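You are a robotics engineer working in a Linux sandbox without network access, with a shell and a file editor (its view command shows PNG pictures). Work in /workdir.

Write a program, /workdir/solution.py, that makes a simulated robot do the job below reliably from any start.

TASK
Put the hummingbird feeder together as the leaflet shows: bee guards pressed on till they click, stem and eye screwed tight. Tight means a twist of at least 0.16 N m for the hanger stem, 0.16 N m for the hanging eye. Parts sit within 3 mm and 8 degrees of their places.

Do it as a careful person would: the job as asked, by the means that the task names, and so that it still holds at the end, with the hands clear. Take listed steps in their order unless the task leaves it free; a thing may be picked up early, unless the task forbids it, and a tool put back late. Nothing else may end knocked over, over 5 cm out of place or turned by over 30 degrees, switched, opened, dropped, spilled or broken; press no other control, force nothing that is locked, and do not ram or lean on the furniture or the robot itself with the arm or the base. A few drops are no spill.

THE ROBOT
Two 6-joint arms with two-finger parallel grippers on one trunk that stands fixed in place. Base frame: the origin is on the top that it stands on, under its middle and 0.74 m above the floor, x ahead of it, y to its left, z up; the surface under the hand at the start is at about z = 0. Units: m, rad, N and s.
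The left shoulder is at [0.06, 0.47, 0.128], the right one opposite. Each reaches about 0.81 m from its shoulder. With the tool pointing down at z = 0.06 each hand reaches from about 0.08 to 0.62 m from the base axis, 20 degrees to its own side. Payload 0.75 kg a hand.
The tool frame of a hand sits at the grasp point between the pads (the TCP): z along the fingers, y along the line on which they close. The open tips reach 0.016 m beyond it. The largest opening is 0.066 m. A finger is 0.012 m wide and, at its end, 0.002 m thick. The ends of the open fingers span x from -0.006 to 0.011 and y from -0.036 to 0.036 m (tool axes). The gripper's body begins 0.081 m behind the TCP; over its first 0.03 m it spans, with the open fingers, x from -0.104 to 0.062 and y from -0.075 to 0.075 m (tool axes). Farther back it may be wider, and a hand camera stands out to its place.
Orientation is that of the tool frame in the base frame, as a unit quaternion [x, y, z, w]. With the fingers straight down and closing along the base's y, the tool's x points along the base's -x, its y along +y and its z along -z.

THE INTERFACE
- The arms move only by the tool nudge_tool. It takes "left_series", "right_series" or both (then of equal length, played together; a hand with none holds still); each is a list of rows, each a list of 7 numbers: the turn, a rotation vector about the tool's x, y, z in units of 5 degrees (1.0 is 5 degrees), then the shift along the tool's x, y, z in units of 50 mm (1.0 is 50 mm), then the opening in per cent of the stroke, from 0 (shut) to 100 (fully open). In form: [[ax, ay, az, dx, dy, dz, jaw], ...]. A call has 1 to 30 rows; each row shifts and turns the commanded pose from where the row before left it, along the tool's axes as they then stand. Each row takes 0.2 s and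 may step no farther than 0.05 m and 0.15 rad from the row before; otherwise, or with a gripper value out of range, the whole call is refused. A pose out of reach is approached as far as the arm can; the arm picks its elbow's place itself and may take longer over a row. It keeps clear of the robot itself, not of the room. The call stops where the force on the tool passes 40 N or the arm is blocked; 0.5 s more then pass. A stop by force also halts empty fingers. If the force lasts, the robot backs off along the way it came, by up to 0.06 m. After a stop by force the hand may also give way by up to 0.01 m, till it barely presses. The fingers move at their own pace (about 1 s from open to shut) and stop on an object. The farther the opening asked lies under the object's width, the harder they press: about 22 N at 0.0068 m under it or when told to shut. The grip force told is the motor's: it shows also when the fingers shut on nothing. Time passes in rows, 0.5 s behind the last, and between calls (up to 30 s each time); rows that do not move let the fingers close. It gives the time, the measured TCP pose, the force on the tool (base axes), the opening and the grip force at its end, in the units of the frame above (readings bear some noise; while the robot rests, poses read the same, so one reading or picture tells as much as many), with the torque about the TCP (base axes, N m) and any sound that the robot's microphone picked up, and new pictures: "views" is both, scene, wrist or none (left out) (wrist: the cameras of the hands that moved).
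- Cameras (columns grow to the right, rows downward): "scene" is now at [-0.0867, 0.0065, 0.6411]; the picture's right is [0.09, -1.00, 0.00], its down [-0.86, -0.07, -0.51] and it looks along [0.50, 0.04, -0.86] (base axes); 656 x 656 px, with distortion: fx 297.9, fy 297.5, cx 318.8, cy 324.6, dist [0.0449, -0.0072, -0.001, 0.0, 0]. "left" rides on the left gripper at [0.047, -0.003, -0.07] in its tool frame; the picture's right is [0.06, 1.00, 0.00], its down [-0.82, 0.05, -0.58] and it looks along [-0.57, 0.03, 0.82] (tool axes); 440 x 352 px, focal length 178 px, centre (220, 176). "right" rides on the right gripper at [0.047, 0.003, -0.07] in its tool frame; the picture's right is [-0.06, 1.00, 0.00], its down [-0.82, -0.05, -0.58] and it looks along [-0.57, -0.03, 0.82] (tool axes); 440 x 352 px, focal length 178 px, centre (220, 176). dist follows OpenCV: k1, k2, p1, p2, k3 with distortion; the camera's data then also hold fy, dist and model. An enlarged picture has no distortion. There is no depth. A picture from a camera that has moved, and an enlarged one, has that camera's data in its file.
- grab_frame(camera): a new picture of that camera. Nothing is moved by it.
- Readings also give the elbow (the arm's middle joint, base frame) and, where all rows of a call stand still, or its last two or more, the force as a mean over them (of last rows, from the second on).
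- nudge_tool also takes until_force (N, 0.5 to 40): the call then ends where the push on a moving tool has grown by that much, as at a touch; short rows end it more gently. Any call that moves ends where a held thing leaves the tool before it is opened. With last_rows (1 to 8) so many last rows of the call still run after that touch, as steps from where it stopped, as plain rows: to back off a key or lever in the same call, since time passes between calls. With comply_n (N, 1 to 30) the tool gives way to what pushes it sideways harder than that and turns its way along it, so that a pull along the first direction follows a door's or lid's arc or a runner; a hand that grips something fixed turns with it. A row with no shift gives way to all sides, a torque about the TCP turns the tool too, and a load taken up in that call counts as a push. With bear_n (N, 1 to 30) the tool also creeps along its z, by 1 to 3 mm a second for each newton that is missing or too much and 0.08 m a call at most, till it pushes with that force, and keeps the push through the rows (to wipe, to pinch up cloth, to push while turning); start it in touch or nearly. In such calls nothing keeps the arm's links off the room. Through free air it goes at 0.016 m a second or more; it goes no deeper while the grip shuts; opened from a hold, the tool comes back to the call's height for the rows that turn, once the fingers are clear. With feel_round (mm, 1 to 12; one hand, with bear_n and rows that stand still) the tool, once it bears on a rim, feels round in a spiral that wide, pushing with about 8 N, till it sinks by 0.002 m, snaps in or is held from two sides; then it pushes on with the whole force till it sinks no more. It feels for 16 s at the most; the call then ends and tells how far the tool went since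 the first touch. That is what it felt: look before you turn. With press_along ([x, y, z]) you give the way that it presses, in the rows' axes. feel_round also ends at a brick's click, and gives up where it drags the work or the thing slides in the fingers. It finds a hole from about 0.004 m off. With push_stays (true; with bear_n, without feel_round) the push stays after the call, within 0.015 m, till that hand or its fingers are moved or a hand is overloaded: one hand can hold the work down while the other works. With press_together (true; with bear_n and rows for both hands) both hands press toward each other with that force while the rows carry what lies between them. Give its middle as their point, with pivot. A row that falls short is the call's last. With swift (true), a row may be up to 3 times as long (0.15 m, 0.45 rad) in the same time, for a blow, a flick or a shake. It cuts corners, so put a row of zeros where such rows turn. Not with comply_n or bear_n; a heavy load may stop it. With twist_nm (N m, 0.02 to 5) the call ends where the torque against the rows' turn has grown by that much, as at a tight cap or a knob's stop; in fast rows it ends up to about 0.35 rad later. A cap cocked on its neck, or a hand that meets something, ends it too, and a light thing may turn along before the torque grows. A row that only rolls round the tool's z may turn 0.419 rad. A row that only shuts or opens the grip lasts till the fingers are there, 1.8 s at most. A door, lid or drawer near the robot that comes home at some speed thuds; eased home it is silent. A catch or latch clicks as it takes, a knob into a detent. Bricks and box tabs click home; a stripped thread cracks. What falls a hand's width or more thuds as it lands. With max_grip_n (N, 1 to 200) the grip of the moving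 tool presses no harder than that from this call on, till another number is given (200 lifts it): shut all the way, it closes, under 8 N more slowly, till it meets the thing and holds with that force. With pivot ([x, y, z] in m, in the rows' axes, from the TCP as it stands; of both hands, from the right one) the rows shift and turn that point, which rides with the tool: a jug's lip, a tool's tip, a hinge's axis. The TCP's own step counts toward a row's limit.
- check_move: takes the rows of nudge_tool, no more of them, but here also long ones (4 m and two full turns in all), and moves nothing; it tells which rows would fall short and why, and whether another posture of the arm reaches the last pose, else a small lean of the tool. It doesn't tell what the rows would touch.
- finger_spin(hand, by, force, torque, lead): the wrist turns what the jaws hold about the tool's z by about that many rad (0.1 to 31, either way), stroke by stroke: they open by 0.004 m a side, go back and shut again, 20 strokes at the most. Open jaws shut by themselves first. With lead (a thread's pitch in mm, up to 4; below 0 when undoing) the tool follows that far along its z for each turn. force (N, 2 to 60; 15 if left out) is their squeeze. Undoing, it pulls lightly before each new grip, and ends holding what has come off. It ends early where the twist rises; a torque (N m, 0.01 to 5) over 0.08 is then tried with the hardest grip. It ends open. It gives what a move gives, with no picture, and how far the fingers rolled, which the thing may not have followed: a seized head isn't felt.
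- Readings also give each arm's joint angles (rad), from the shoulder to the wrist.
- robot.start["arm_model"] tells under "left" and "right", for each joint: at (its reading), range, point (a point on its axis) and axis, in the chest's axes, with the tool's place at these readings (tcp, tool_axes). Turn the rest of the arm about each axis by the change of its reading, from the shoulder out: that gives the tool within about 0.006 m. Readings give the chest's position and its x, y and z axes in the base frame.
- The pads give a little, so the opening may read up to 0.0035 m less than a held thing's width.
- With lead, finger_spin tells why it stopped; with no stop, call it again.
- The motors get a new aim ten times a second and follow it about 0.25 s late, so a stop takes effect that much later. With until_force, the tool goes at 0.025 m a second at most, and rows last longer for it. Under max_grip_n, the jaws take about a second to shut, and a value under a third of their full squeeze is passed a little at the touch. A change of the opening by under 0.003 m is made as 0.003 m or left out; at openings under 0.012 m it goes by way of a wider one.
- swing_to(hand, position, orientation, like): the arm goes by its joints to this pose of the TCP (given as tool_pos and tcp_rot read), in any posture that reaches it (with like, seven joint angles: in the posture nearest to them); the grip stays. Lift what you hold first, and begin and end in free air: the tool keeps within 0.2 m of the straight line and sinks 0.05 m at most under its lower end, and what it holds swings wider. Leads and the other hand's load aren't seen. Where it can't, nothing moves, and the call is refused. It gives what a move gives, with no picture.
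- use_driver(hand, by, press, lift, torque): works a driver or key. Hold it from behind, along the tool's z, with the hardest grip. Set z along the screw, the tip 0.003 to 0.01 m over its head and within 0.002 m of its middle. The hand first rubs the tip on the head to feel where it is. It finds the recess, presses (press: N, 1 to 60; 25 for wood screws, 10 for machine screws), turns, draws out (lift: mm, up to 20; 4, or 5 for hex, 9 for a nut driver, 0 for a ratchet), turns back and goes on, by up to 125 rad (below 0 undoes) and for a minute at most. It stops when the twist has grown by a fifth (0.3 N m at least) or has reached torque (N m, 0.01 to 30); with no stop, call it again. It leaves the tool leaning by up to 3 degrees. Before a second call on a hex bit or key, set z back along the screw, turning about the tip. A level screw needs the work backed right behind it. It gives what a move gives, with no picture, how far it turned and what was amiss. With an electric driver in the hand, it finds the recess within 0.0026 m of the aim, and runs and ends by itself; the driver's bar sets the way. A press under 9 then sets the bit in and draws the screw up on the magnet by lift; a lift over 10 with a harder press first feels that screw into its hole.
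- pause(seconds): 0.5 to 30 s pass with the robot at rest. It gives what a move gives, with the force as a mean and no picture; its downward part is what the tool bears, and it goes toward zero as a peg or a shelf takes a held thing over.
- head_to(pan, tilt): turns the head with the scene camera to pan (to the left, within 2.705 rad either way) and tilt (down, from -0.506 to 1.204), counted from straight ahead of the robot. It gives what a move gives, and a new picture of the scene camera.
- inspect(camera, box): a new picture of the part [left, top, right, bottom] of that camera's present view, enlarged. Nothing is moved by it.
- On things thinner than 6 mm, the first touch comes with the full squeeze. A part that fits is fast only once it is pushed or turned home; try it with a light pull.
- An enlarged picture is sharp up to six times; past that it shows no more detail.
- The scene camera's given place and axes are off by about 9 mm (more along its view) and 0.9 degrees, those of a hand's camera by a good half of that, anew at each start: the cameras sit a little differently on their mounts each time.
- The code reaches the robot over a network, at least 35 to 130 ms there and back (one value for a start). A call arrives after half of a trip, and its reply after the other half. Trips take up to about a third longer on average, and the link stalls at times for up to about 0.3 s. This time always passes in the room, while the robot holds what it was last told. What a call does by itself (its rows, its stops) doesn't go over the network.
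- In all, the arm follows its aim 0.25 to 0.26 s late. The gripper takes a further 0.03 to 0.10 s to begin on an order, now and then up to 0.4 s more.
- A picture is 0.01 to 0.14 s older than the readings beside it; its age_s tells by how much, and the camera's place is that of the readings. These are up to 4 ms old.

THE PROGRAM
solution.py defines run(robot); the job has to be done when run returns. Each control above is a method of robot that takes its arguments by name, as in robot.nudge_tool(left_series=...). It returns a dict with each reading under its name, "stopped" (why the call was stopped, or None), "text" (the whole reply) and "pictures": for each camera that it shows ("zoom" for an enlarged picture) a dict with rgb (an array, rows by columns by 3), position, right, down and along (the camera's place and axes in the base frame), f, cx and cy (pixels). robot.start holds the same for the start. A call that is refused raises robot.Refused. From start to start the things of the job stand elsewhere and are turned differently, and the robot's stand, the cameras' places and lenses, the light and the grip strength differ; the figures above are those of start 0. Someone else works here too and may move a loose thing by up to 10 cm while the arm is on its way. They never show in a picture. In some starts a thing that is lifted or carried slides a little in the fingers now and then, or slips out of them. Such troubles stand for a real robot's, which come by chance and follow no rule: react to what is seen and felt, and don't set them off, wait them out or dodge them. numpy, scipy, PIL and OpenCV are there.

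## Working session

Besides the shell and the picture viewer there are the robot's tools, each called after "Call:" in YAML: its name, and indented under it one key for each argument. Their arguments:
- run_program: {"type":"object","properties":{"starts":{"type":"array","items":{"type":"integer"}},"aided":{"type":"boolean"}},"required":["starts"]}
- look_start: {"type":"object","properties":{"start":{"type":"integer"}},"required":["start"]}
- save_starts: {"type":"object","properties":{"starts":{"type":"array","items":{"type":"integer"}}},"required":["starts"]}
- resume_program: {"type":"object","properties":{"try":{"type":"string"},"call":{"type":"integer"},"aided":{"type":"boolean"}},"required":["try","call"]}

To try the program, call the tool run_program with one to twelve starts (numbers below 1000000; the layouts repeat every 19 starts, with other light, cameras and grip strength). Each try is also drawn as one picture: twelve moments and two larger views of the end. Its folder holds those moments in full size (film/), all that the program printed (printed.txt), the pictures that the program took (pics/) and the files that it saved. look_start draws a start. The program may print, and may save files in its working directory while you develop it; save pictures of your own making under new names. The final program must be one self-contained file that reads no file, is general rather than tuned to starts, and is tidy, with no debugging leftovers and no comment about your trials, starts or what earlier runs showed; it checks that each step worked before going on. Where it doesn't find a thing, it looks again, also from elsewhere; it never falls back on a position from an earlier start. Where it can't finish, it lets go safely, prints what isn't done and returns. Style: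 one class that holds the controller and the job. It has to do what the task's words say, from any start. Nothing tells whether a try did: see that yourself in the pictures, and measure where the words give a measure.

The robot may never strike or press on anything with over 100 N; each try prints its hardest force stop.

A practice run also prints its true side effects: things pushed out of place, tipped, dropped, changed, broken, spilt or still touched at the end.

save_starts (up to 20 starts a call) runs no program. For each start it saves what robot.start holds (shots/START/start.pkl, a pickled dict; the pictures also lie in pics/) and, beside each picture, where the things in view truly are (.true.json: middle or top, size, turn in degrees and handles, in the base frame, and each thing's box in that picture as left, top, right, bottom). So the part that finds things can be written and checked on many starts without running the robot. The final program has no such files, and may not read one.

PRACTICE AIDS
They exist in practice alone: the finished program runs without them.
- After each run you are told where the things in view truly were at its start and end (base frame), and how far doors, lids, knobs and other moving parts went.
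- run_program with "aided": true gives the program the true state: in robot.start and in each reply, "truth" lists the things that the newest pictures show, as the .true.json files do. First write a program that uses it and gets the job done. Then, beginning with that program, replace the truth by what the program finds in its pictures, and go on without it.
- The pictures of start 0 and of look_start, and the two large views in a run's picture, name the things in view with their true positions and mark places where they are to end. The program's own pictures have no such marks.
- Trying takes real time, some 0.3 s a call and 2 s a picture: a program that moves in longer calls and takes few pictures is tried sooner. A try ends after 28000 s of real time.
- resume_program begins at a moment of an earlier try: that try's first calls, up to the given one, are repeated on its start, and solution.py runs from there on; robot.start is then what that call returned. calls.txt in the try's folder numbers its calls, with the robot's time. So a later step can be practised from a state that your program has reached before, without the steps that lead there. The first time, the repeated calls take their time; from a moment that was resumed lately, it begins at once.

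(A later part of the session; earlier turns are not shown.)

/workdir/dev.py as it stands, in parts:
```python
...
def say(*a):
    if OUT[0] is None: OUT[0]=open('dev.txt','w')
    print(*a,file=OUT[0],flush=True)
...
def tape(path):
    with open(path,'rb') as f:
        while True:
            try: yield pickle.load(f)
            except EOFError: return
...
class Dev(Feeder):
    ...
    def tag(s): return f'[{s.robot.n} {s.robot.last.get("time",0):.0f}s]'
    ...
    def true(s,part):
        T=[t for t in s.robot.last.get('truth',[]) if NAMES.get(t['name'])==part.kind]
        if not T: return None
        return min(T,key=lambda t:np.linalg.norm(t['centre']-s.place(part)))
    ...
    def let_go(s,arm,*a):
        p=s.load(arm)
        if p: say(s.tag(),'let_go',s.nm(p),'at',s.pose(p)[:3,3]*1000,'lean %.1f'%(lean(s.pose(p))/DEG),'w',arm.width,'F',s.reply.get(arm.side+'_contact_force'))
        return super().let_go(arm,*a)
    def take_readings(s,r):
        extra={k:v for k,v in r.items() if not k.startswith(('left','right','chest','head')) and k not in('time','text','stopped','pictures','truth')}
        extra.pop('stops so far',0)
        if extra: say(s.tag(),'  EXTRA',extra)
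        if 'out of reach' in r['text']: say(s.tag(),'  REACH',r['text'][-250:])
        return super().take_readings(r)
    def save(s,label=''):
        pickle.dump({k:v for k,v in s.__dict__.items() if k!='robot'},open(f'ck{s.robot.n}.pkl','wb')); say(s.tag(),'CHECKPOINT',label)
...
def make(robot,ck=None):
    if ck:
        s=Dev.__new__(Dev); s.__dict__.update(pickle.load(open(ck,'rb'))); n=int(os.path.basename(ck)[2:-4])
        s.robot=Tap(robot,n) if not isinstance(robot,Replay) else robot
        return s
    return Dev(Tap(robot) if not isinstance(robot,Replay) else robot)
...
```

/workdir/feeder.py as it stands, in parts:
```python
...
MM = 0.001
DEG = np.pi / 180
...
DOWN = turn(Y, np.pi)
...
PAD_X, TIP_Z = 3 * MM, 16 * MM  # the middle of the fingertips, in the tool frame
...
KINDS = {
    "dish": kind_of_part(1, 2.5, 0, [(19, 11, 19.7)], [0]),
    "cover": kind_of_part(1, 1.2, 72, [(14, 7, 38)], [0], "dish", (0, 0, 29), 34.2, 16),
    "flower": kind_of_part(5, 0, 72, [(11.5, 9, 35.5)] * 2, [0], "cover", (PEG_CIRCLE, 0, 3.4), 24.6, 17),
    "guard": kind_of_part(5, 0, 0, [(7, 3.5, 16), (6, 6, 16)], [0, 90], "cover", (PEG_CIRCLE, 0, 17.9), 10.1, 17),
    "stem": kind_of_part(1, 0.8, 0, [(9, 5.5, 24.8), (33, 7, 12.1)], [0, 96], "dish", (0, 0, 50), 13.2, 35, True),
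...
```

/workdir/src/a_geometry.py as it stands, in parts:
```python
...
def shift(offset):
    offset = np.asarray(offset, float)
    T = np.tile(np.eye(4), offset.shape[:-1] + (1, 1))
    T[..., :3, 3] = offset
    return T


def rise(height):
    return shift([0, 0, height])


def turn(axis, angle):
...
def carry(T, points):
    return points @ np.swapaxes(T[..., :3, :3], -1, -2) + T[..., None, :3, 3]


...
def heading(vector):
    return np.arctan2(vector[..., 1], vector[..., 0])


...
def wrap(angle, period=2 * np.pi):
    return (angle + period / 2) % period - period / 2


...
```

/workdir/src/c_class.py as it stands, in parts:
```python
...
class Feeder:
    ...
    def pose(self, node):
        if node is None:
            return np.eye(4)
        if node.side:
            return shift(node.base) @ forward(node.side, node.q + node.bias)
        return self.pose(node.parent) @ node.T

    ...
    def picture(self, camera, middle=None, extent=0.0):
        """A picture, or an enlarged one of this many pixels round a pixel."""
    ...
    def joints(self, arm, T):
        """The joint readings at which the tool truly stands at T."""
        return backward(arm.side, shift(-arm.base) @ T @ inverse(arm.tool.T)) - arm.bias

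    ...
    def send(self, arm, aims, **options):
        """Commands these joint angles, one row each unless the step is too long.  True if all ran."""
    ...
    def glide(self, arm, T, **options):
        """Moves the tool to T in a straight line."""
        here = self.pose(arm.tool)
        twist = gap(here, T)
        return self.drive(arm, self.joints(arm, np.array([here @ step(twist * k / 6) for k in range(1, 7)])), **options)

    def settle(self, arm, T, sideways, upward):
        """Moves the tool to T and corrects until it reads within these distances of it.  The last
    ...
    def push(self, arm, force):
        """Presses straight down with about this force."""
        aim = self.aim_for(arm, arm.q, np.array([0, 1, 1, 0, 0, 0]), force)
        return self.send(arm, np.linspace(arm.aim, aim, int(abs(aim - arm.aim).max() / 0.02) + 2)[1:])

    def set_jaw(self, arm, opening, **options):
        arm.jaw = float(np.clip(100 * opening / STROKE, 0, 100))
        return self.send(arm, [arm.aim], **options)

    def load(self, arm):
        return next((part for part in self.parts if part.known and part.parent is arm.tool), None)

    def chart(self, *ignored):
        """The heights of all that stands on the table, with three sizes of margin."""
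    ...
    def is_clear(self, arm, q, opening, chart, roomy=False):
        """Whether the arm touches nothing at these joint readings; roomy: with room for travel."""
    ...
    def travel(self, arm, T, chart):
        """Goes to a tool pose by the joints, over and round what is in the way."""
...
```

```bash
cd /workdir && cat runs/017_start12/dev.txt | cut -c1-260; ls start0/pics pics | head -40
```

```text
[176 264s]   go r 1 [262   1  88] e [0.2 0.3 1.3] dq [ 1 -3  0 -3 -2  2] F [-0.2, 0.0, -0.2] 
[177 265s]   go r 3 [263   1  84] e [1.1 1.1 6.2] dq [  0 -14   2  -3  -7   0] F [-0.4, -1.6, 4.9] 
[177 265s]   seek [-0.9  -1.01] z 83.8 F [-0.4, -1.6, 4.9]
[178 266s]   seek [0.14 1.26] z 81.5 F [0.4, 0.8, -0.1]
[179 267s] enter stem12 True off [ 0.96 -0.69  8.34] entry 13.2
[179 267s] CHECKPOINT entered
[180 268s] pushed q5 -2.572 lag 0.001 off [-1.41 -2.2   4.43] F [0.3, 1.6, 3.1] T -0.04 w 0.0235 true ([0.252, -0.013, 0.099], -36.0, 0) None 153.0 
in hand [-1.48  0.03 20.14]
[181 270s] roll q5 -1.785 lag 0.013 off [-1.55 -2.11  4.3 ] F [-1.0, -2.0, 1.2] T 0.07 w 0.0235 true ([0.252, -0.013, 0.099], -81.0, 0) None 152.0 
[182 271s] roll q5 -0.983 lag 0.011 off [-1.74 -0.95  4.37] F [-0.4, -1.5, 2.7] T 0.03 w 0.0235 true ([0.252, -0.012, 0.099], -127.0, 0) None 152.0 
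[183 273s] roll q5 -0.182 lag 0.010 off [-0.38 -0.24  3.96] F [-1.1, -1.2, 1.1] T 0.04 w 0.0235 true ([0.253, -0.011, 0.099], -173.0, 0) None 144.0 
[184 274s] roll q5 0.614 lag 0.015 off [-1.03 -1.92  3.81] F [0.0, -1.3, 1.1] T 0.02 w 0.0235 true ([0.253, -0.013, 0.099], 142.0, 0) None 143.0 
[185 276s] roll q5 1.414 lag 0.014 off [ 0.06 -1.76  3.64] F [-0.8, 0.3, 0.7] T 0.04 w 0.0235 true ([0.254, -0.013, 0.098], 96.0, 0) None 143.0 
[186 277s] roll q5 2.218 lag 0.010 off [-0.57 -2.67  3.55] F [-1.0, -1.4, 0.4] T 0.02 w 0.0235 true ([0.253, -0.014, 0.098], 50.0, 0) None 142.0 
[187 277s] seen q5 2.218 lag 0.010 off [-0.57 -2.67  3.55] F [-1.0, -1.4, 0.4] T 0.02 w 0.0235 true ([0.253, -0.014, 0.098], 50.0, 0) None 142.0 
[187 277s] let_go stem12 at [260.01  -3.27  53.78] lean 0.9 w 0.0235 F [-1.0, -1.4, 0.4]
[191 284s] regrip q5 -2.693 lag -0.001 off [-1.43 -3.18  3.12] F [0.4, 1.3, 7.9] T -0.05 w 0.0235 true ([0.251, -0.015, 0.098], 57.0, 0) None 144.0 
[191 284s] CHECKPOINT 
[192 285s] roll q5 -1.911 lag 0.017 off [-1.28 -3.67  2.89] F [-0.1, -0.4, 7.3] T 0.05 w 0.0235 true ([0.251, -0.014, 0.098], 13.0, 0) None 144.0 
[193 287s] roll q5 -1.106 lag 0.012 off [-1.66 -2.84  2.77] F [-2.2, -2.1, 5.5] T 0.07 w 0.0235 true ([0.251, -0.013, 0.098], -32.0, 0) None 143.0 
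[194 288s] roll q5 -0.307 lag 0.013 off [-2.15 -2.1   2.32] F [-1.7, 0.3, 6.0] T 0.05 w 0.0235 true ([0.252, -0.012, 0.098], -78.0, 0) None 142.0 
[195 290s] roll q5 0.491 lag 0.015 off [-3.28 -1.32  2.21] F [-1.2, 0.3, 3.6] T 0.09 w 0.0235 true ([0.252, -0.012, 0.098], -123.0, 0) None 142.0 
[196 291s] roll q5 1.294 lag 0.012 off [-2.91 -1.92  1.9 ] F [-0.8, -0.1, 3.0] T 0.05 w 0.0235 true ([0.252, -0.013, 0.098], -168.0, 0) None 141.0 
[197 292s] roll q5 2.093 lag 0.013 off [-2.23 -2.78  1.76] F [0.1, 0.9, 7.9] T 0.07 w 0.0235 true ([0.252, -0.015, 0.097], 146.0, 0) None 141.0 
[198 292s] seen q5 2.093 lag 0.013 off [-2.23 -2.78  1.76] F [0.1, 0.9, 7.9] T 0.07 w 0.0235 true ([0.252, -0.015, 0.097], 146.0, 0) None 141.0 
[198 292s] let_go stem12 at [258.35  -3.38  51.98] lean 0.9 w 0.0235 F [0.1, 0.9, 7.9]
[202 299s] regrip q5 -2.698 lag 0.000 off [-2.6  -3.41  1.46] F [1.2, 1.2, 6.6] T -0.02 w 0.0235 true ([0.251, -0.014, 0.098], 149.0, 0) None 142.0 
[202 299s] CHECKPOINT 
[203 301s] roll q5 -1.910 lag 0.012 off [-2.54 -3.64  0.95] F [-0.2, -1.5, 4.9] T 0.08 w 0.0235 true ([0.251, -0.014, 0.097], 105.0, 0) None 142.0 
[204 302s] roll q5 -1.110 lag 0.012 off [-2.43 -3.18  0.82] F [-1.5, -1.8, 2.3] T 0.04 w 0.0235 true ([0.251, -0.014, 0.097], 59.0, 0) None 142.0 
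[205 303s] roll q5 -0.310 lag 0.012 off [-2.67 -2.48  0.78] F [-0.5, -1.1, 6.0] T 0.04 w 0.0235 true ([0.251, -0.013, 0.097], 14.0, 0) None 141.0 
[206 305s] roll q5 0.490 lag 0.012 off [-2.82 -2.4   0.36] F [-1.4, -1.2, 3.8] T 0.05 w 0.0235 true ([0.251, -0.013, 0.097], -32.0, 0) None 141.0 
[207 307s] roll q5 1.294 lag 0.009 off [-2.65 -2.    0.26] F [-1.2, 0.7, 3.9] T 0.03 w 0.0235 true ([0.251, -0.013, 0.097], -78.0, 0) None 141.0 
[208 308s] roll q5 2.091 lag 0.011 off [-2.61 -3.41 -0.01] F [-0.7, 1.1, 3.7] T 0.05 w 0.0235 true ([0.251, -0.015, 0.097], -123.0, 0) None 141.0 
[209 308s] seen q5 2.091 lag 0.011 off [-2.61 -3.41 -0.01] F [-0.7, 1.1, 3.7] T 0.05 w 0.0235 true ([0.251, -0.015, 0.097], -124.0, 0) None 141.0 
[209 308s] let_go stem12 at [257.97  -4.01  50.21] lean 0.9 w 0.0235 F [-0.7, 1.1, 3.7]
[213 314s] regrip q5 -2.701 lag 0.001 off [-3.35 -3.26 -0.65] F [0.5, 2.4, 8.1] T -0.05 w 0.0235 true ([0.25, -0.014, 0.097], -120.0, 0) None 141.0 
[213 314s] CHECKPOINT 
[214 316s] roll q5 -1.907 lag 0.008 off [-3.46 -2.96 -0.94] F [-1.3, -1.3, 5.2] T 0.04 w 0.0235 true ([0.25, -0.014, 0.097], -165.0, 0) None 141.0 
[215 318s] roll q5 -1.115 lag 0.016 off [-3.24 -1.38 -1.03] F [-1.5, -0.7, 3.2] T 0.1 w 0.0235 true ([0.251, -0.013, 0.097], 150.0, 0) None 139.0 
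[216 319s] roll q5 -0.313 lag 0.014 off [-2.83 -0.87 -1.04] F [-0.8, 0.1, 4.9] T 0.1 w 0.0235 true ([0.251, -0.012, 0.096], 105.0, 0) None 129.0 
[217 320s] roll q5 0.482 lag 0.019 off [-2.34 -1.54 -1.06] F [-0.3, -0.5, 2.6] T 0.05 w 0.0235 true ([0.251, -0.013, 0.096], 59.0, 0) None 128.0 
[218 322s] roll q5 1.290 lag 0.011 off [-2.26 -1.7  -1.37] F [-0.1, 0.3, 3.6] T 0.05 w 0.0235 true ([0.251, -0.013, 0.096], 13.0, 0) None 128.0 
[219 323s] roll q5 2.085 lag 0.016 off [-2.94 -2.7  -1.27] F [-0.4, 0.4, 2.7] T 0.11 w 0.0235 true ([0.251, -0.014, 0.096], -32.0, 0) None 123.0 
[220 323s] seen q5 2.085 lag 0.016 off [-2.94 -2.7  -1.27] F [-0.4, 0.4, 2.7] T 0.11 w 0.0235 true ([0.251, -0.014, 0.096], -32.0, 0) None 123.0 
[220 323s] let_go stem12 at [257.63  -3.3   48.96] lean 0.8 w 0.0235 F [-0.4, 0.4, 2.7]
[224 330s] regrip q5 -2.700 lag -0.001 off [-3.64 -2.23 -1.19] F [-0.8, 1.4, 10.1] T -0.03 w 0.0235 true ([0.252, -0.012, 0.096], -28.0, 0) None 123.0 
[224 330s] CHECKPOINT 
[225 331s] roll q5 -1.914 lag 0.013 off [-3.44 -1.68 -1.16] F [0.1, 0.1, 4.4] T 0.16 w 0.0235 true ([0.253, -0.013, 0.096], -73.0, 0) None 108.0 
[225 331s] CHECKPOINT tight
pics:

start0/pics:
000_left.json
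000_left.png
000_right.json
000_right.png
000_scene.json
000_scene.png
```

View /workdir/runs/017_start12/film.png

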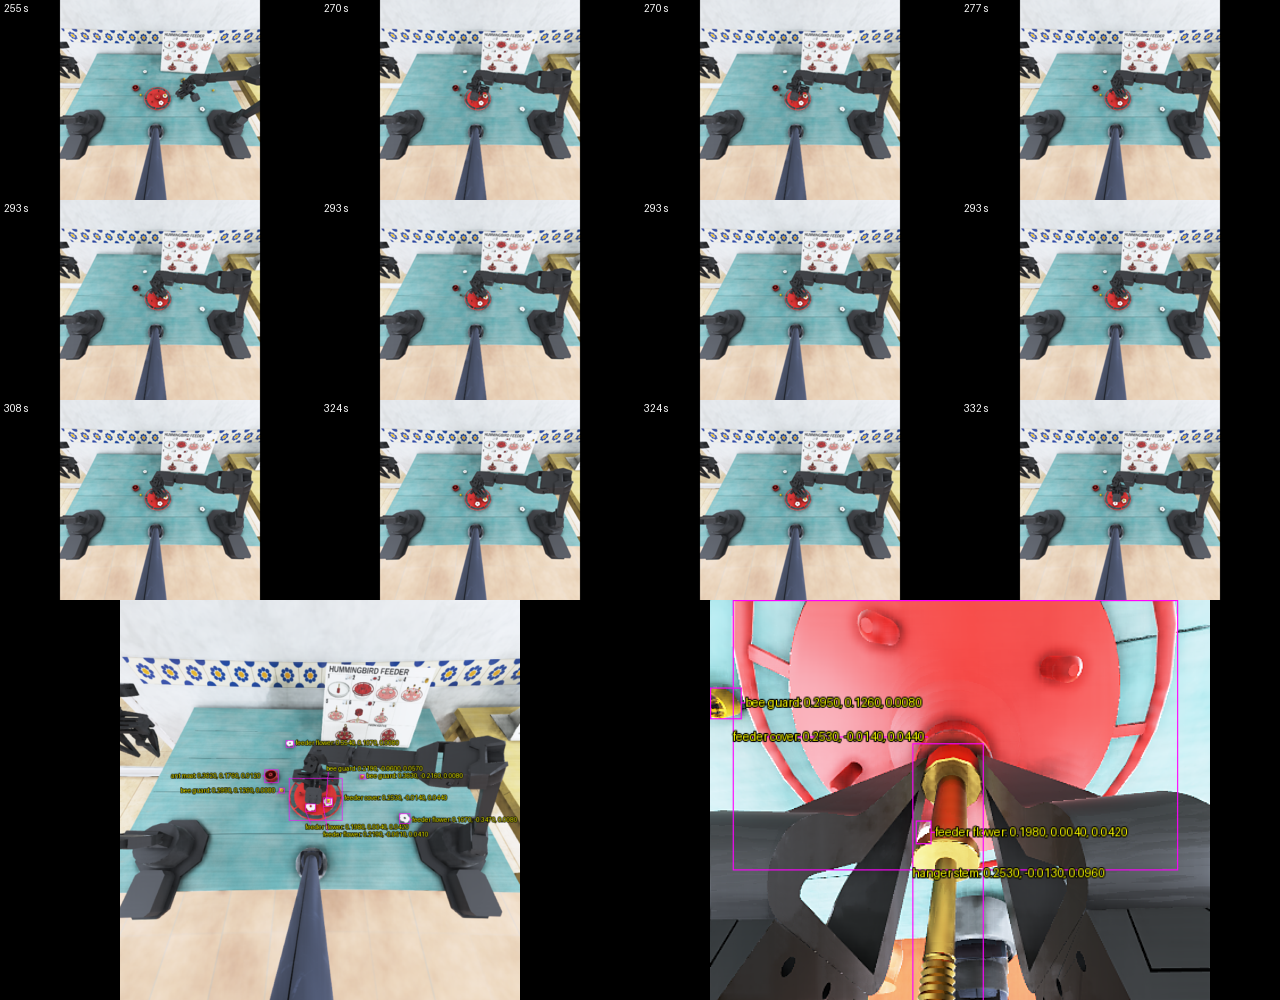

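```bash
cd /workdir && python3 - <<'E'
from dev import *
for run in ('014_start12','017_start12'):
    last=None
    for name,kw,r,n in tape(f'runs/{run}/tape.pkl'):
        if isinstance(r,dict) and 'truth' in r:
            for t in r['truth']:
                if t['name']=='hanger stem':
                    s=str({k:v for k,v in t.items() if k not in('name','box')})
                    if s!=last and n%3==0 or last is None: print(run,n,s)
                    last=s
E
cat start0/pics/000_scene.json | head -30; ls shots | head -30; ls v | wc -l
```

```text
014_start12 133 {'centre': [0.406, -0.135, 0.01], 'size': [0.026, 0.026, 0.088], 'yaw': 35.0, 'tilt': 96, 'foot_top_z': [-0.008, 0.028]}
014_start12 162 {'centre': [0.272, -0.21, 0.044], 'size': [0.026, 0.026, 0.088], 'yaw': -29.0, 'tilt': 0, 'foot_top_z': [0.0, 0.088]}
014_start12 171 {'centre': [0.27, -0.213, 0.082], 'size': [0.026, 0.026, 0.088], 'yaw': -39.0, 'tilt': 0, 'foot_top_z': [0.038, 0.126]}
017_start12 175 {'centre': [0.253, -0.011, 0.113], 'size': [0.026, 0.026, 0.088], 'yaw': -36.0, 'tilt': 1, 'foot_top_z': [0.069, 0.158]}
017_start12 177 {'centre': [0.254, -0.01, 0.108], 'size': [0.026, 0.026, 0.088], 'yaw': -36.0, 'tilt': 0, 'foot_top_z': [0.064, 0.152]}
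017_start12 180 {'centre': [0.252, -0.013, 0.099], 'size': [0.026, 0.026, 0.088], 'yaw': -36.0, 'tilt': 0, 'foot_top_z': [0.055, 0.143]}
017_start12 183 {'centre': [0.253, -0.011, 0.099], 'size': [0.026, 0.026, 0.088], 'yaw': -173.0, 'tilt': 0, 'foot_top_z': [0.055, 0.143]}
017_start12 186 {'centre': [0.253, -0.014, 0.098], 'size': [0.026, 0.026, 0.088], 'yaw': 50.0, 'tilt': 0, 'foot_top_z': [0.054, 0.142]}
017_start12 192 {'centre': [0.251, -0.014, 0.098], 'size': [0.026, 0.026, 0.088], 'yaw': 13.0, 'tilt': 0, 'foot_top_z': [0.054, 0.142]}
017_start12 195 {'centre': [0.252, -0.012, 0.098], 'size': [0.026, 0.026, 0.088], 'yaw': -123.0, 'tilt': 0, 'foot_top_z': [0.054, 0.142]}
017_start12 201 {'centre': [0.251, -0.014, 0.098], 'size': [0.026, 0.026, 0.088], 'yaw': 149.0, 'tilt': 0, 'foot_top_z': [0.054, 0.142]}
017_start12 204 {'centre': [0.251, -0.014, 0.097], 'size': [0.026, 0.026, 0.088], 'yaw': 59.0, 'tilt': 0, 'foot_top_z': [0.053, 0.141]}
017_start12 207 {'centre': [0.251, -0.013, 0.097], 'size': [0.026, 0.026, 0.088], 'yaw': -78.0, 'tilt': 0, 'foot_top_z': [0.053, 0.141]}
017_start12 216 {'centre': [0.251, -0.012, 0.096], 'size': [0.026, 0.026, 0.088], 'yaw': 105.0, 'tilt': 0, 'foot_top_z': [0.052, 0.14]}
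017_start12 219 {'centre': [0.251, -0.014, 0.096], 'size': [0.026, 0.026, 0.088], 'yaw': -32.0, 'tilt': 0, 'foot_top_z': [0.052, 0.14]}
017_start12 225 {'centre': [0.253, -0.013, 0.096], 'size': [0.026, 0.026, 0.088], 'yaw': -73.0, 'tilt': 0, 'foot_top_z': [0.052, 0.14]}
{"position": [-0.0867, 0.0065, 0.6411], "right": [0.0868, -0.9962, 0.0], "down": [-0.859, -0.0748, -0.5065], "along": [0.5046, 0.044, -0.8622], "f": 297.9, "cx": 318.8, "cy": 324.6, "fy": 297.5, "dist": [0.0449, -0.0072, -0.001, 0.0, 0], "model": "radial", "age_s": 0.126}0
1
10
11
12
13
14
15
16
17
18
2
3
4
5
6
7
8
9
33
```

```bash
cd /workdir && cat > solution.py <<'E'
import sys; sys.path.insert(0,'/workdir')
from dev import *
def run(robot):
    s=make(robot,'/workdir/runs/017_start12/ck225.pkl'); s.VERB=1
    arm=s.arms[1]; part=s.load(arm); spec=KINDS['stem']
    def st(tag):
        t=s.true(part); d=s.true(s.dish); c=s.true(s.cover); r=s.reply
        say(s.tag(),tag,'q5 %.3f lag %.3f'%(arm.q[5],arm.aim[5]-arm.q[5]),'tool',s.pose(arm.tool)[:3,3]*1000,'F',r['right_contact_force'],'T',r['right_ft_torque'][2],'w',arm.width,'true',t and (t['centre'],t['foot_top_z'][0],t['yaw'],t['tilt']),d and (d['centre'][:2],d['yaw']),c and (c['yaw'],c['foot_top_z']),r['stopped'] or '')
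    st('begin')
    s.let_go(arm,10*MM)
    s.settle(arm,rise(4*MM)@s.pose(arm.tool),1.0*MM,1*MM); st('raised'); s.save('raised')
    for k in range(3):
        r=s.reply=s.take_readings(s.robot.finger_spin(hand='right',by=8,force=20,torque=0.25,lead=1.0))
        say(r['text'])
        s.picture(s.scene); st('spun')
E
```

```text
(no output)
```

Call:
resume_program:
  try: "017_start12"
  call: 225
  aided: true

```text
start 12: the program ran to its end; ended at 445 s after 10 calls; force stops 0; side effects: none; picture: runs/018_start12/film.png
truly, at the start (base frame, m): feeder dish middle [0.372, 0.002, 0.032], turned -87.0 degrees; feeder cover middle [0.392, 0.373, 0.014], turned 134.0 degrees; feeder flower middle [0.186, -0.172, 0.008], turned 58.0 degrees; feeder flower middle [0.343, -0.305, 0.008], turned -41.0 degrees; feeder flower middle [0.167, -0.347, 0.008], turned 135.0 degrees; feeder flower middle [0.554, 0.107, 0.008], turned 37.0 degrees; feeder flower middle [0.416, -0.405, 0.008], turned 171.0 degrees; ant moat middle [0.362, 0.176, 0.012], turned 17.0 degrees; bee guard middle [0.342, -0.484, 0.008], turned 166.0 degrees; bee guard middle [0.262, -0.12, 0.008], turned 22.0 degrees; bee guard middle [0.295, 0.126, 0.008], turned -169.0 degrees; bee guard middle [0.363, -0.216, 0.008], turned -50.0 degrees; bee guard middle [0.418, -0.33, 0.008], turned 18.0 degrees; hanger stem middle [0.406, -0.135, 0.01], turned 35.0 degrees; hanging eye middle [0.449, -0.248, 0.008], turned -120.0 degrees; hummingbird feeder leaflet middle [0.651, -0.261, 0.133], turned -96.0 degrees
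truly, at the end (base frame, m): feeder cover middle [0.267, -0.008, 0.044], turned 139.0 degrees; feeder flower middle [0.211, -0.021, 0.041], turned -6.0 degrees; feeder flower middle [0.263, -0.066, 0.042], turned -6.0 degrees; feeder flower middle [0.167, -0.347, 0.008], turned 135.0 degrees; feeder flower middle [0.554, 0.107, 0.008], turned 37.0 degrees; feeder flower middle [0.416, -0.405, 0.008], turned 171.0 degrees; ant moat middle [0.362, 0.176, 0.012], turned 17.0 degrees; bee guard middle [0.262, -0.066, 0.057], turned 61.0 degrees; bee guard middle [0.295, 0.126, 0.008], turned -169.0 degrees; bee guard middle [0.363, -0.216, 0.008], turned -50.0 degrees; bee guard middle [0.418, -0.33, 0.008], turned 18.0 degrees; hanger stem middle [0.267, -0.008, 0.096], turned -45.0 degrees; hanging eye middle [0.449, -0.248, 0.008], turned -120.0 degrees
```

```bash
cd /workdir && cut -c1-1500 runs/018_start12/dev.txt
```

```text
[225 331s] begin q5 -1.914 lag 0.013 tool [258.66  -2.53  69.21] F [0.1, 0.1, 4.4] T 0.16 w 0.0235 true ([0.253, -0.013, 0.096], 0.052, -73.0, 0) None (108.0, [0.029, 0.058]) 
[225 331s] let_go stem12 at [257.13  -2.28  49.07] lean 0.2 w 0.0235 F [0.1, 0.1, 4.4]
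[227 334s]   go r 1 [260  -1  75] e [0.8 0.7 2.1] dq [-1 -7  4 -1 -9  0] F [1.1, 2.9, 0.3] 
[228 335s]   go r 1 [261  -3  75] e [ 0.8 -0.3  1.4] dq [ 0 -4  2 -5 -2  2] F [0.5, 0.8, 0.5] 
[229 336s]   go r 1 [260  -3  74] e [0.5 0.1 2.3] dq [ 0 -5  0 -3  0 -1] F [-0.2, -0.9, 0.6] 
[229 336s] raised q5 -1.909 lag 0.001 tool [259.75  -2.76  74.04] F [-0.2, -0.9, 0.6] T 0.05 w 0.0333 true ([0.253, -0.016, 0.096], 0.052, -74.0, 0) None (108.0, [0.029, 0.058]) 
[229 336s] CHECKPOINT raised
[230 365s]   EXTRA {'fingers rolled': 7.994, 'strokes': 4}
time: 365.4
left_tool_pos: [0.27, 0.4649, 0.249]
left_tcp_rot: [0.002, 1.0, 0.018, 0.007]
left_contact_force: [0.7, 0.2, -0.3]
left_mean force: [-0.04, 0.1, -0.13]
left_ft_torque: [0.03, -0.01, 0.0]
left_width: 0.0519
left_grip_force: 0.0
left_joint angles: [0.058, -0.497, 0.0, 1.974, -0.035, 1.655, 0.049]
left_elbow: [-0.031, 0.475, 0.4199]
right_tool_pos: [0.2557, -0.0172, 0.0782]
right_tcp_rot: [-0.628, 0.778, 0.011, -0.014]
right_contact_force: [0.2, 0.0, 0.0]
right_mean force: [-0.25, -1.01, -0.06]
right_ft_torque: [-0.04, -0.02, 0.04]
right_width: 0.0377
right_grip_force: 0.1
right_joint angles: [1.148, 0.543, 0.0, 1.285, 0.033, 1.328, -0.218]
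right_elbow: [0.1438, -0.282, 0.354]
chest position: [-0.0, 0.0001, 0.1278]
chest axes: [[1.0, 0.0, 0.0], [0.0, 1.0, 0.0], [0.0, 0.0, 1.0]]
head pan, tilt: [-0.002, 1.049]
fingers rolled: 7.994
strokes: 4
[231 365s] spun q5 -0.217 lag -1.691 tool [261.3   -1.56  77.07] F [0.2, 0.0, 0.0] T 0.04 w 0.0377 true ([0.254, -0.014, 0.096], 0.052, -169.0, 0) None (14.0, [0.029, 0.058]) 
[232 407s]   EXTRA {'fingers rolled': 7.994, 'strokes': 6}
time: 406.9
left_tool_pos: [0.27, 0.4649, 0.249]
left_tcp_rot: [0.002, 1.0, 0.018, 0.007]
left_contact_force: [-0.5, 0.3, 0.0]
left_mean force: [0.02, 0.11, -0.21]
left_ft_torque: [-0.02, 0.0, 0.0]
left_width: 0.0519
left_grip_force: 0.0
left_joint angles: [0.058, -0.497, 0.0, 1.974, -0.035, 1.655, 0.049]
left_elbow: [-0.031, 0.475, 0.4199]
right_tool_pos: [0.2614, -0.0188, 0.0817]
right_tcp_rot: [0.166, 0.986, -0.004, -0.024]
right_contact_force: [0.7, -0.3, -0.1]
right_mean force: [0.06, 0.61, -0.27]
right_ft_torque: [0.05, 0.01, 0.02]
right_width: 0.0377
right_grip_force: 0.0
right_joint angles: [1.133, 0.546, 0.0, 1.267, 0.045, 1.349, 1.454]
right_elbow: [0.148, -0.2828, 0.353]
chest position: [-0.0, 0.0001, 0.1278]
chest axes: [[1.0, 0.0, 0.0], [0.0, 1.0, 0.0], [0.0, 0.0, 1.0]]
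head pan, tilt: [-0.002, 1.049]
fingers rolled: 7.994
strokes: 6
[233 407s] spun q5 1.456 lag -3.364 tool [267.1   -3.27  80.45] F [0.7, -0.3, -0.1] T 0.02 w 0.0377 true ([0.257, -0.011, 0.096], 0.052, 49.0, 0) None (-127.0, [0.029, 0.058]) 
[234 444s]   EXTRA {'fingers rolled': 7.994, 'strokes': 4}
time: 444.5
left_tool_pos: [0.27, 0.4649, 0.249]
left_tcp_rot: [0.002, 1.0, 0.018, 0.007]
left_contact_force: [-0.4, -0.4, -0.7]
left_mean force: [-0.2, -0.05, 0.05]
left_ft_torque: [0.0, 0.0, 0.02]
left_width: 0.0519
left_grip_force: 0.1
left_joint angles: [0.058, -0.497, 0.0, 1.974, -0.035, 1.655, 0.049]
left_elbow: [-0.031, 0.475, 0.4199]
right_tool_pos: [0.2662, -0.018, 0.0837]
right_tcp_rot: [-0.538, 0.843, 0.015, -0.02]
right_contact_force: [-0.7, -0.6, 0.2]
right_mean force: [-0.03, -0.61, 0.33]
right_ft_torque: [0.04, 0.0, 0.05]
right_width: 0.0377
right_grip_force: 0.1
right_joint angles: [1.124, 0.553, 0.0, 1.248, 0.047, 1.358, -0.023]
right_elbow: [0.1498, -0.2823, 0.352]
chest position: [-0.0, 0.0001, 0.1278]
chest axes: [[1.0, 0.0, 0.0], [0.0, 1.0, 0.0], [0.0, 0.0, 1.0]]
head pan, tilt: [-0.002, 1.049]
fingers rolled: 7.994
strokes: 4
[235 444s] spun q5 -0.022 lag -1.885 tool [271.94  -2.5   82.43] F [-0.7, -0.6, 0.2] T 0.05 w 0.0377 true ([0.267, -0.008, 0.096], 0.052, -45.0, 0) None (139.0, [0.029, 0.058]) 
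```

```bash
cd /workdir && cat > solution.py <<'E'
import sys; sys.path.insert(0,'/workdir')
from dev import *
def run(robot):
    s=make(robot,'/workdir/runs/018_start12/ck229.pkl'); s.VERB=1
    arm=s.arms[1]; part=s.load(arm); spec=KINDS['stem']
    def st(tag):
        t=s.true(part); d=s.true(s.dish); c=s.true(s.cover); r=s.reply
        say(s.tag(),tag,'q5 %.3f lag %.3f'%(arm.q[5],arm.aim[5]-arm.q[5]),'tool',s.pose(arm.tool)[:3,3]*1000,'F',r['right_contact_force'],'T',r['right_ft_torque'][2],'w',arm.width,'true',t and (t['centre'][:2],t['yaw']),d and (d['centre'][:2],d['yaw']),c and (c['yaw']),t and c and wrap(t['yaw']-c['yaw'],360),r['stopped'] or '')
    s.set_jaw(arm,0); st('grip'); say(s.reply['right_grip_force'])
    for F in (0,4,8,12,16):
        s.push(arm,F); st('push %d'%F)
        for k in range(5):
            s.send(arm,[arm.aim+[0,0,0,0,0,.04*k] for k in (1,2,3,4)]); s.picture(s.scene); st('roll')
E
```

```text
(no output)
```

Call:
resume_program:
  try: "018_start12"
  call: 229
  aided: true

```text
start 12: the program ran to its end; ended at 383 s after 56 calls; force stops 0; side effects: feeder cover is still touched; feeder stem is still touched; picture: runs/019_start12/film.png
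truly, at the start (base frame, m): feeder dish middle [0.372, 0.002, 0.032], turned -87.0 degrees; feeder cover middle [0.392, 0.373, 0.014], turned 134.0 degrees; feeder flower middle [0.186, -0.172, 0.008], turned 58.0 degrees; feeder flower middle [0.343, -0.305, 0.008], turned -41.0 degrees; feeder flower middle [0.167, -0.347, 0.008], turned 135.0 degrees; feeder flower middle [0.554, 0.107, 0.008], turned 37.0 degrees; feeder flower middle [0.416, -0.405, 0.008], turned 171.0 degrees; ant moat middle [0.362, 0.176, 0.012], turned 17.0 degrees; bee guard middle [0.342, -0.484, 0.008], turned 166.0 degrees; bee guard middle [0.262, -0.12, 0.008], turned 22.0 degrees; bee guard middle [0.295, 0.126, 0.008], turned -169.0 degrees; bee guard middle [0.363, -0.216, 0.008], turned -50.0 degrees; bee guard middle [0.418, -0.33, 0.008], turned 18.0 degrees; hanger stem middle [0.406, -0.135, 0.01], turned 35.0 degrees; hanging eye middle [0.449, -0.248, 0.008], turned -120.0 degrees; hummingbird feeder leaflet middle [0.651, -0.261, 0.133], turned -96.0 degrees
truly, at the end (base frame, m): feeder cover middle [0.258, -0.022, 0.043], turned -36.0 degrees; feeder flower middle [0.313, -0.005, 0.041], turned 178.0 degrees; feeder flower middle [0.258, 0.036, 0.041], turned 178.0 degrees; feeder flower middle [0.167, -0.347, 0.008], turned 135.0 degrees; feeder flower middle [0.554, 0.107, 0.008], turned 37.0 degrees; feeder flower middle [0.416, -0.405, 0.008], turned 171.0 degrees; ant moat middle [0.362, 0.176, 0.012], turned 17.0 degrees; bee guard middle [0.342, -0.484, 0.008], turned 166.0 degrees; bee guard middle [0.258, 0.036, 0.057], turned -115.0 degrees; bee guard middle [0.295, 0.126, 0.008], turned -169.0 degrees; bee guard middle [0.363, -0.216, 0.008], turned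 -50.0 degrees; bee guard middle [0.418, -0.33, 0.008], turned 18.0 degrees; hanger stem middle [0.258, -0.022, 0.096], turned 80.0 degrees; hanging eye middle [0.449, -0.248, 0.008], turned -120.0 degrees
```

```bash
cd /workdir && cut -c1-1500 runs/019_start12/dev.txt
```

```text
[230 337s] grip q5 -1.910 lag 0.002 tool [259.85  -2.76  73.95] F [-0.1, 0.5, 5.4] T -0.01 w 0.0235 true ([0.253, -0.013], -73.0) None 108.0 179.0 
33.4
[231 338s] push 0 q5 -1.910 lag 0.000 tool [259.85  -2.76  73.95] F [0.2, 1.5, 4.9] T -0.03 w 0.0235 true ([0.253, -0.013], -73.0) None 108.0 179.0 
[233 339s] roll q5 -1.769 lag 0.019 tool [261.35  -3.25  73.68] F [1.6, 1.8, 5.6] T 0.18 w 0.0235 true ([0.255, -0.014], -81.0) None 103.0 176.0 
[235 341s] roll q5 -1.608 lag 0.019 tool [261.85  -3.46  73.69] F [0.9, 0.3, 3.1] T 0.19 w 0.0235 true ([0.255, -0.014], -90.0) None 95.0 175.0 
[237 342s] roll q5 -1.446 lag 0.017 tool [262.25  -3.46  73.79] F [1.8, 2.0, 3.9] T 0.16 w 0.0235 true ([0.256, -0.014], -99.0) None 87.0 174.0 
[239 344s] roll q5 -1.285 lag 0.015 tool [262.46  -4.27  73.79] F [0.3, 0.1, 2.8] T 0.13 w 0.0235 true ([0.256, -0.015], -108.0) None 78.0 174.0 
[241 346s] roll q5 -1.127 lag 0.017 tool [262.46  -4.07  73.69] F [1.1, 0.8, 6.2] T 0.24 w 0.0235 true ([0.256, -0.015], -117.0) None 70.0 173.0 
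[242 347s] push 4 q5 -1.123 lag -0.004 tool [262.46  -4.17  73.69] F [0.2, 2.2, 7.8] T -0.03 w 0.0235 true ([0.256, -0.015], -117.0) None 70.0 173.0 
[244 348s] roll q5 -0.984 lag 0.018 tool [262.86  -4.36  73.7 ] F [1.1, 0.9, 6.4] T 0.25 w 0.0235 true ([0.256, -0.015], -125.0) None 65.0 170.0 
[246 350s] roll q5 -0.821 lag 0.014 tool [263.67  -5.05  73.62] F [1.0, 1.0, 6.3] T 0.27 w 0.0235 true ([0.257, -0.016], -134.0) None 57.0 169.0 
[248 351s] roll q5 -0.665 lag 0.018 tool [263.77  -5.45  73.51] F [0.4, -0.6, 8.0] T 0.25 w 0.0235 true ([0.257, -0.016], -143.0) None 48.0 169.0 
[250 353s] roll q5 -0.503 lag 0.016 tool [263.66  -5.55  73.44] F [1.0, -0.1, 6.6] T 0.26 w 0.0235 true ([0.257, -0.016], -152.0) None 40.0 168.0 
[252 355s] roll q5 -0.350 lag 0.023 tool [263.66  -5.65  73.34] F [1.7, 0.7, 7.8] T 0.26 w 0.0235 true ([0.257, -0.016], -161.0) None 31.0 168.0 
[253 356s] push 8 q5 -0.344 lag -0.006 tool [263.66  -5.64  73.35] F [0.1, 0.5, 12.6] T -0.04 w 0.0235 true ([0.257, -0.016], -161.0) None 31.0 168.0 
[255 357s] roll q5 -0.208 lag 0.019 tool [263.47  -6.74  73.55] F [-0.4, -0.5, 12.6] T 0.31 w 0.0235 true ([0.257, -0.017], -169.0) None 24.0 167.0 
[257 359s] roll q5 -0.051 lag 0.021 tool [262.98  -7.05  73.42] F [-2.0, -1.7, 13.4] T 0.33 w 0.0235 true ([0.256, -0.018], -177.0) None 17.0 166.0 
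[259 361s] roll q5 0.102 lag 0.028 tool [263.27  -6.65  73.34] F [1.0, -0.4, 15.2] T 0.39 w 0.0235 true ([0.256, -0.017], 174.0) None 9.0 165.0 
[261 363s] roll q5 0.266 lag 0.024 tool [263.07  -7.14  73.34] F [-0.5, -0.6, 12.0] T 0.34 w 0.0235 true ([0.256, -0.018], 165.0) None 0.0 165.0 
[263 364s] roll q5 0.428 lag 0.023 tool [263.57  -6.73  73.26] F [0.3, -0.8, 11.2] T 0.34 w 0.0235 true ([0.257, -0.017], 156.0) None -9.0 165.0 
[264 366s] push 12 q5 0.429 lag -0.002 tool [263.56  -6.72  73.18] F [0.5, 0.5, 18.0] T 0.09 w 0.0235 true ([0.257, -0.017], 156.0) None -9.0 165.0 
[266 367s] roll q5 0.566 lag 0.021 tool [263.34  -7.61  71.21] F [0.4, 0.3, 15.3] T 0.42 w 0.0241 true ([0.257, -0.018], 153.0) None -12.0 165.0 
[268 369s] roll q5 0.725 lag 0.022 tool [263.34  -7.72  71.1 ] F [0.7, 1.0, 14.3] T 0.4 w 0.0241 true ([0.257, -0.018], 144.0) None -20.0 164.0 
[270 370s] roll q5 0.883 lag 0.025 tool [262.24  -7.83  69.36] F [-0.1, 0.7, 13.6] T 0.33 w 0.0246 true ([0.257, -0.018], 142.0) None -22.0 164.0 
[272 372s] roll q5 1.050 lag 0.018 tool [262.14  -7.83  69.35] F [0.1, 1.3, 13.1] T 0.27 w 0.0246 true ([0.257, -0.018], 132.0) None -23.0 155.0 
[274 374s] roll q5 1.204 lag 0.024 tool [262.15  -8.13  69.25] F [0.1, 1.1, 13.7] T 0.32 w 0.0246 true ([0.257, -0.019], 124.0) None -24.0 148.0 
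[275 375s] push 16 q5 1.208 lag -0.004 tool [262.15  -8.13  69.25] F [-0.6, -0.5, 22.9] T -0.06 w 0.0246 true ([0.257, -0.019], 123.0) None -24.0 147.0 
[277 376s] roll q5 1.340 lag 0.024 tool [262.15  -8.12  69.15] F [1.4, 0.7, 23.4] T 0.43 w 0.0246 true ([0.257, -0.019], 116.0) None -24.0 140.0 
[279 378s] roll q5 1.495 lag 0.029 tool [262.75  -8.52  68.96] F [1.4, 0.8, 22.1] T 0.49 w 0.0246 true ([0.257, -0.02], 107.0) None -26.0 133.0 
[281 380s] roll q5 1.651 lag 0.032 tool [262.86 -10.33  68.97] F [0.9, 0.6, 24.4] T 0.5 w 0.0246 true ([0.258, -0.022], 98.0) None -30.0 128.0 
[283 382s] roll q5 1.813 lag 0.031 tool [263.17 -10.43  68.97] F [1.1, -0.7, 25.6] T 0.57 w 0.0249 true ([0.258, -0.022], 89.0) None -33.0 122.0 
[285 383s] roll q5 1.974 lag 0.030 tool [263.57 -10.63  69.18] F [1.5, -0.7, 25.7] T 0.58 w 0.0249 true ([0.258, -0.022], 80.0) None -36.0 116.0 
```

```bash
cd /workdir && cat > solution.py <<'E'
import sys; sys.path.insert(0,'/workdir')
from dev import *
def run(robot):
    s=make(robot,'/workdir/runs/018_start12/ck229.pkl'); s.VERB=1
    L,arm=s.arms; part=s.load(arm); spec=KINDS['stem']
    def st(tag):
        t=s.true(part); d=s.true(s.dish); c=s.true(s.cover); r=s.reply
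        say(s.tag(),tag,'q5 %.3f lag %.3f'%(arm.q[5],arm.aim[5]-arm.q[5]),'z %.1f'%(s.pose(arm.tool)[2,3]*1000),'F',r['right_contact_force'],'T',r['right_ft_torque'][2],'FL',r['left_contact_force'],'w',arm.width,'true',t and (t['centre'][:2],t['yaw']),'dish',d and d['yaw'],'cov',c and (c['yaw']),t and c and wrap(t['yaw']-c['yaw'],360),r['stopped'] or '')
    s.send(arm,[arm.aim*[1,1,1,1,1,0]+[0,0,0,0,0,-2.7]])
    s.picture(s.scene); c=s.true(s.cover); say('cover',c,heading(s.pose(s.cover)[:3,0])/DEG)
    s.cover.T=shift(s.cover.T[:3,3])@turn(Z,c['yaw']*DEG)
    C=s.pose(s.cover); chart=s.chart()
    spots=carry(C@turn(Z,(36+72*np.arange(5))*DEG),np.array([[0.070,0,0.0034]]))[:,0]
    b=heading(spots-C[:3,3]); k=abs(wrap(b-60*DEG)).argmin(); say('bearing',b/DEG,k)
    T=shift(spots[k])@turn(Z,b[k])@turn(Y,48*DEG)@DOWN@shift([0.002,0,-TIP_Z])
    say(T,s.joints(L,T),s.is_clear(L,s.joints(L,rise(2*MM)@T),0,chart))
    s.set_jaw(L,0)
    out=shift(0.06*np.array([np.cos(b[k]),np.sin(b[k]),0]))
    say(s.travel(L,out@rise(0.04)@T,chart))
    s.picture(L.camera); st('out')
    s.glide(L,rise(0.015)@T,pace=0.5); s.picture(L.camera); st('over')
    s.glide(L,rise(-0.004)@T,pace=0.3); s.push(L,8); s.picture(s.scene); s.picture(L.camera); st('held'); s.save('held')
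    for stroke in range(3):
        s.set_jaw(arm,0); s.push(arm,0); st('grip')
        for k in range(8):
            s.send(arm,[arm.aim+[0,0,0,0,0,.04*k] for k in (1,2,3,4)]); s.picture(L.camera); st('roll')
        s.let_go(arm,10*MM); s.send(arm,[arm.aim*[1,1,1,1,1,0]+[0,0,0,0,0,-2.7]]); 
E
```

```text
(no output)
```

Call:
resume_program:
  try: "018_start12"
  call: 229
  aided: true

```text
start 12: the program ran to its end; ended at 400 s after 71 calls; force stops 0; side effects: feeder cover is still touched; feeder stem is still touched; picture: runs/020_start12/film.png
truly, at the start (base frame, m): feeder dish middle [0.372, 0.002, 0.032], turned -87.0 degrees; feeder cover middle [0.392, 0.373, 0.014], turned 134.0 degrees; feeder flower middle [0.186, -0.172, 0.008], turned 58.0 degrees; feeder flower middle [0.343, -0.305, 0.008], turned -41.0 degrees; feeder flower middle [0.167, -0.347, 0.008], turned 135.0 degrees; feeder flower middle [0.554, 0.107, 0.008], turned 37.0 degrees; feeder flower middle [0.416, -0.405, 0.008], turned 171.0 degrees; ant moat middle [0.362, 0.176, 0.012], turned 17.0 degrees; bee guard middle [0.342, -0.484, 0.008], turned 166.0 degrees; bee guard middle [0.262, -0.12, 0.008], turned 22.0 degrees; bee guard middle [0.295, 0.126, 0.008], turned -169.0 degrees; bee guard middle [0.363, -0.216, 0.008], turned -50.0 degrees; bee guard middle [0.418, -0.33, 0.008], turned 18.0 degrees; hanger stem middle [0.406, -0.135, 0.01], turned 35.0 degrees; hanging eye middle [0.449, -0.248, 0.008], turned -120.0 degrees; hummingbird feeder leaflet middle [0.651, -0.261, 0.133], turned -96.0 degrees
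truly, at the end (base frame, m): feeder cover middle [0.211, -0.011, 0.044], turned 50.0 degrees; feeder flower middle [0.198, 0.045, 0.042], turned -94.0 degrees; feeder flower middle [0.153, -0.007, 0.042], turned -96.0 degrees; feeder flower middle [0.167, -0.347, 0.008], turned 135.0 degrees; feeder flower middle [0.554, 0.107, 0.008], turned 37.0 degrees; bee guard middle [0.342, -0.484, 0.008], turned 166.0 degrees; bee guard middle [0.153, -0.007, 0.057], turned -29.0 degrees; bee guard middle [0.295, 0.126, 0.008], turned -169.0 degrees; bee guard middle [0.363, -0.216, 0.008], turned -50.0 degrees; hanger stem middle [0.211, -0.011, 0.096], turned 162.0 degrees
```

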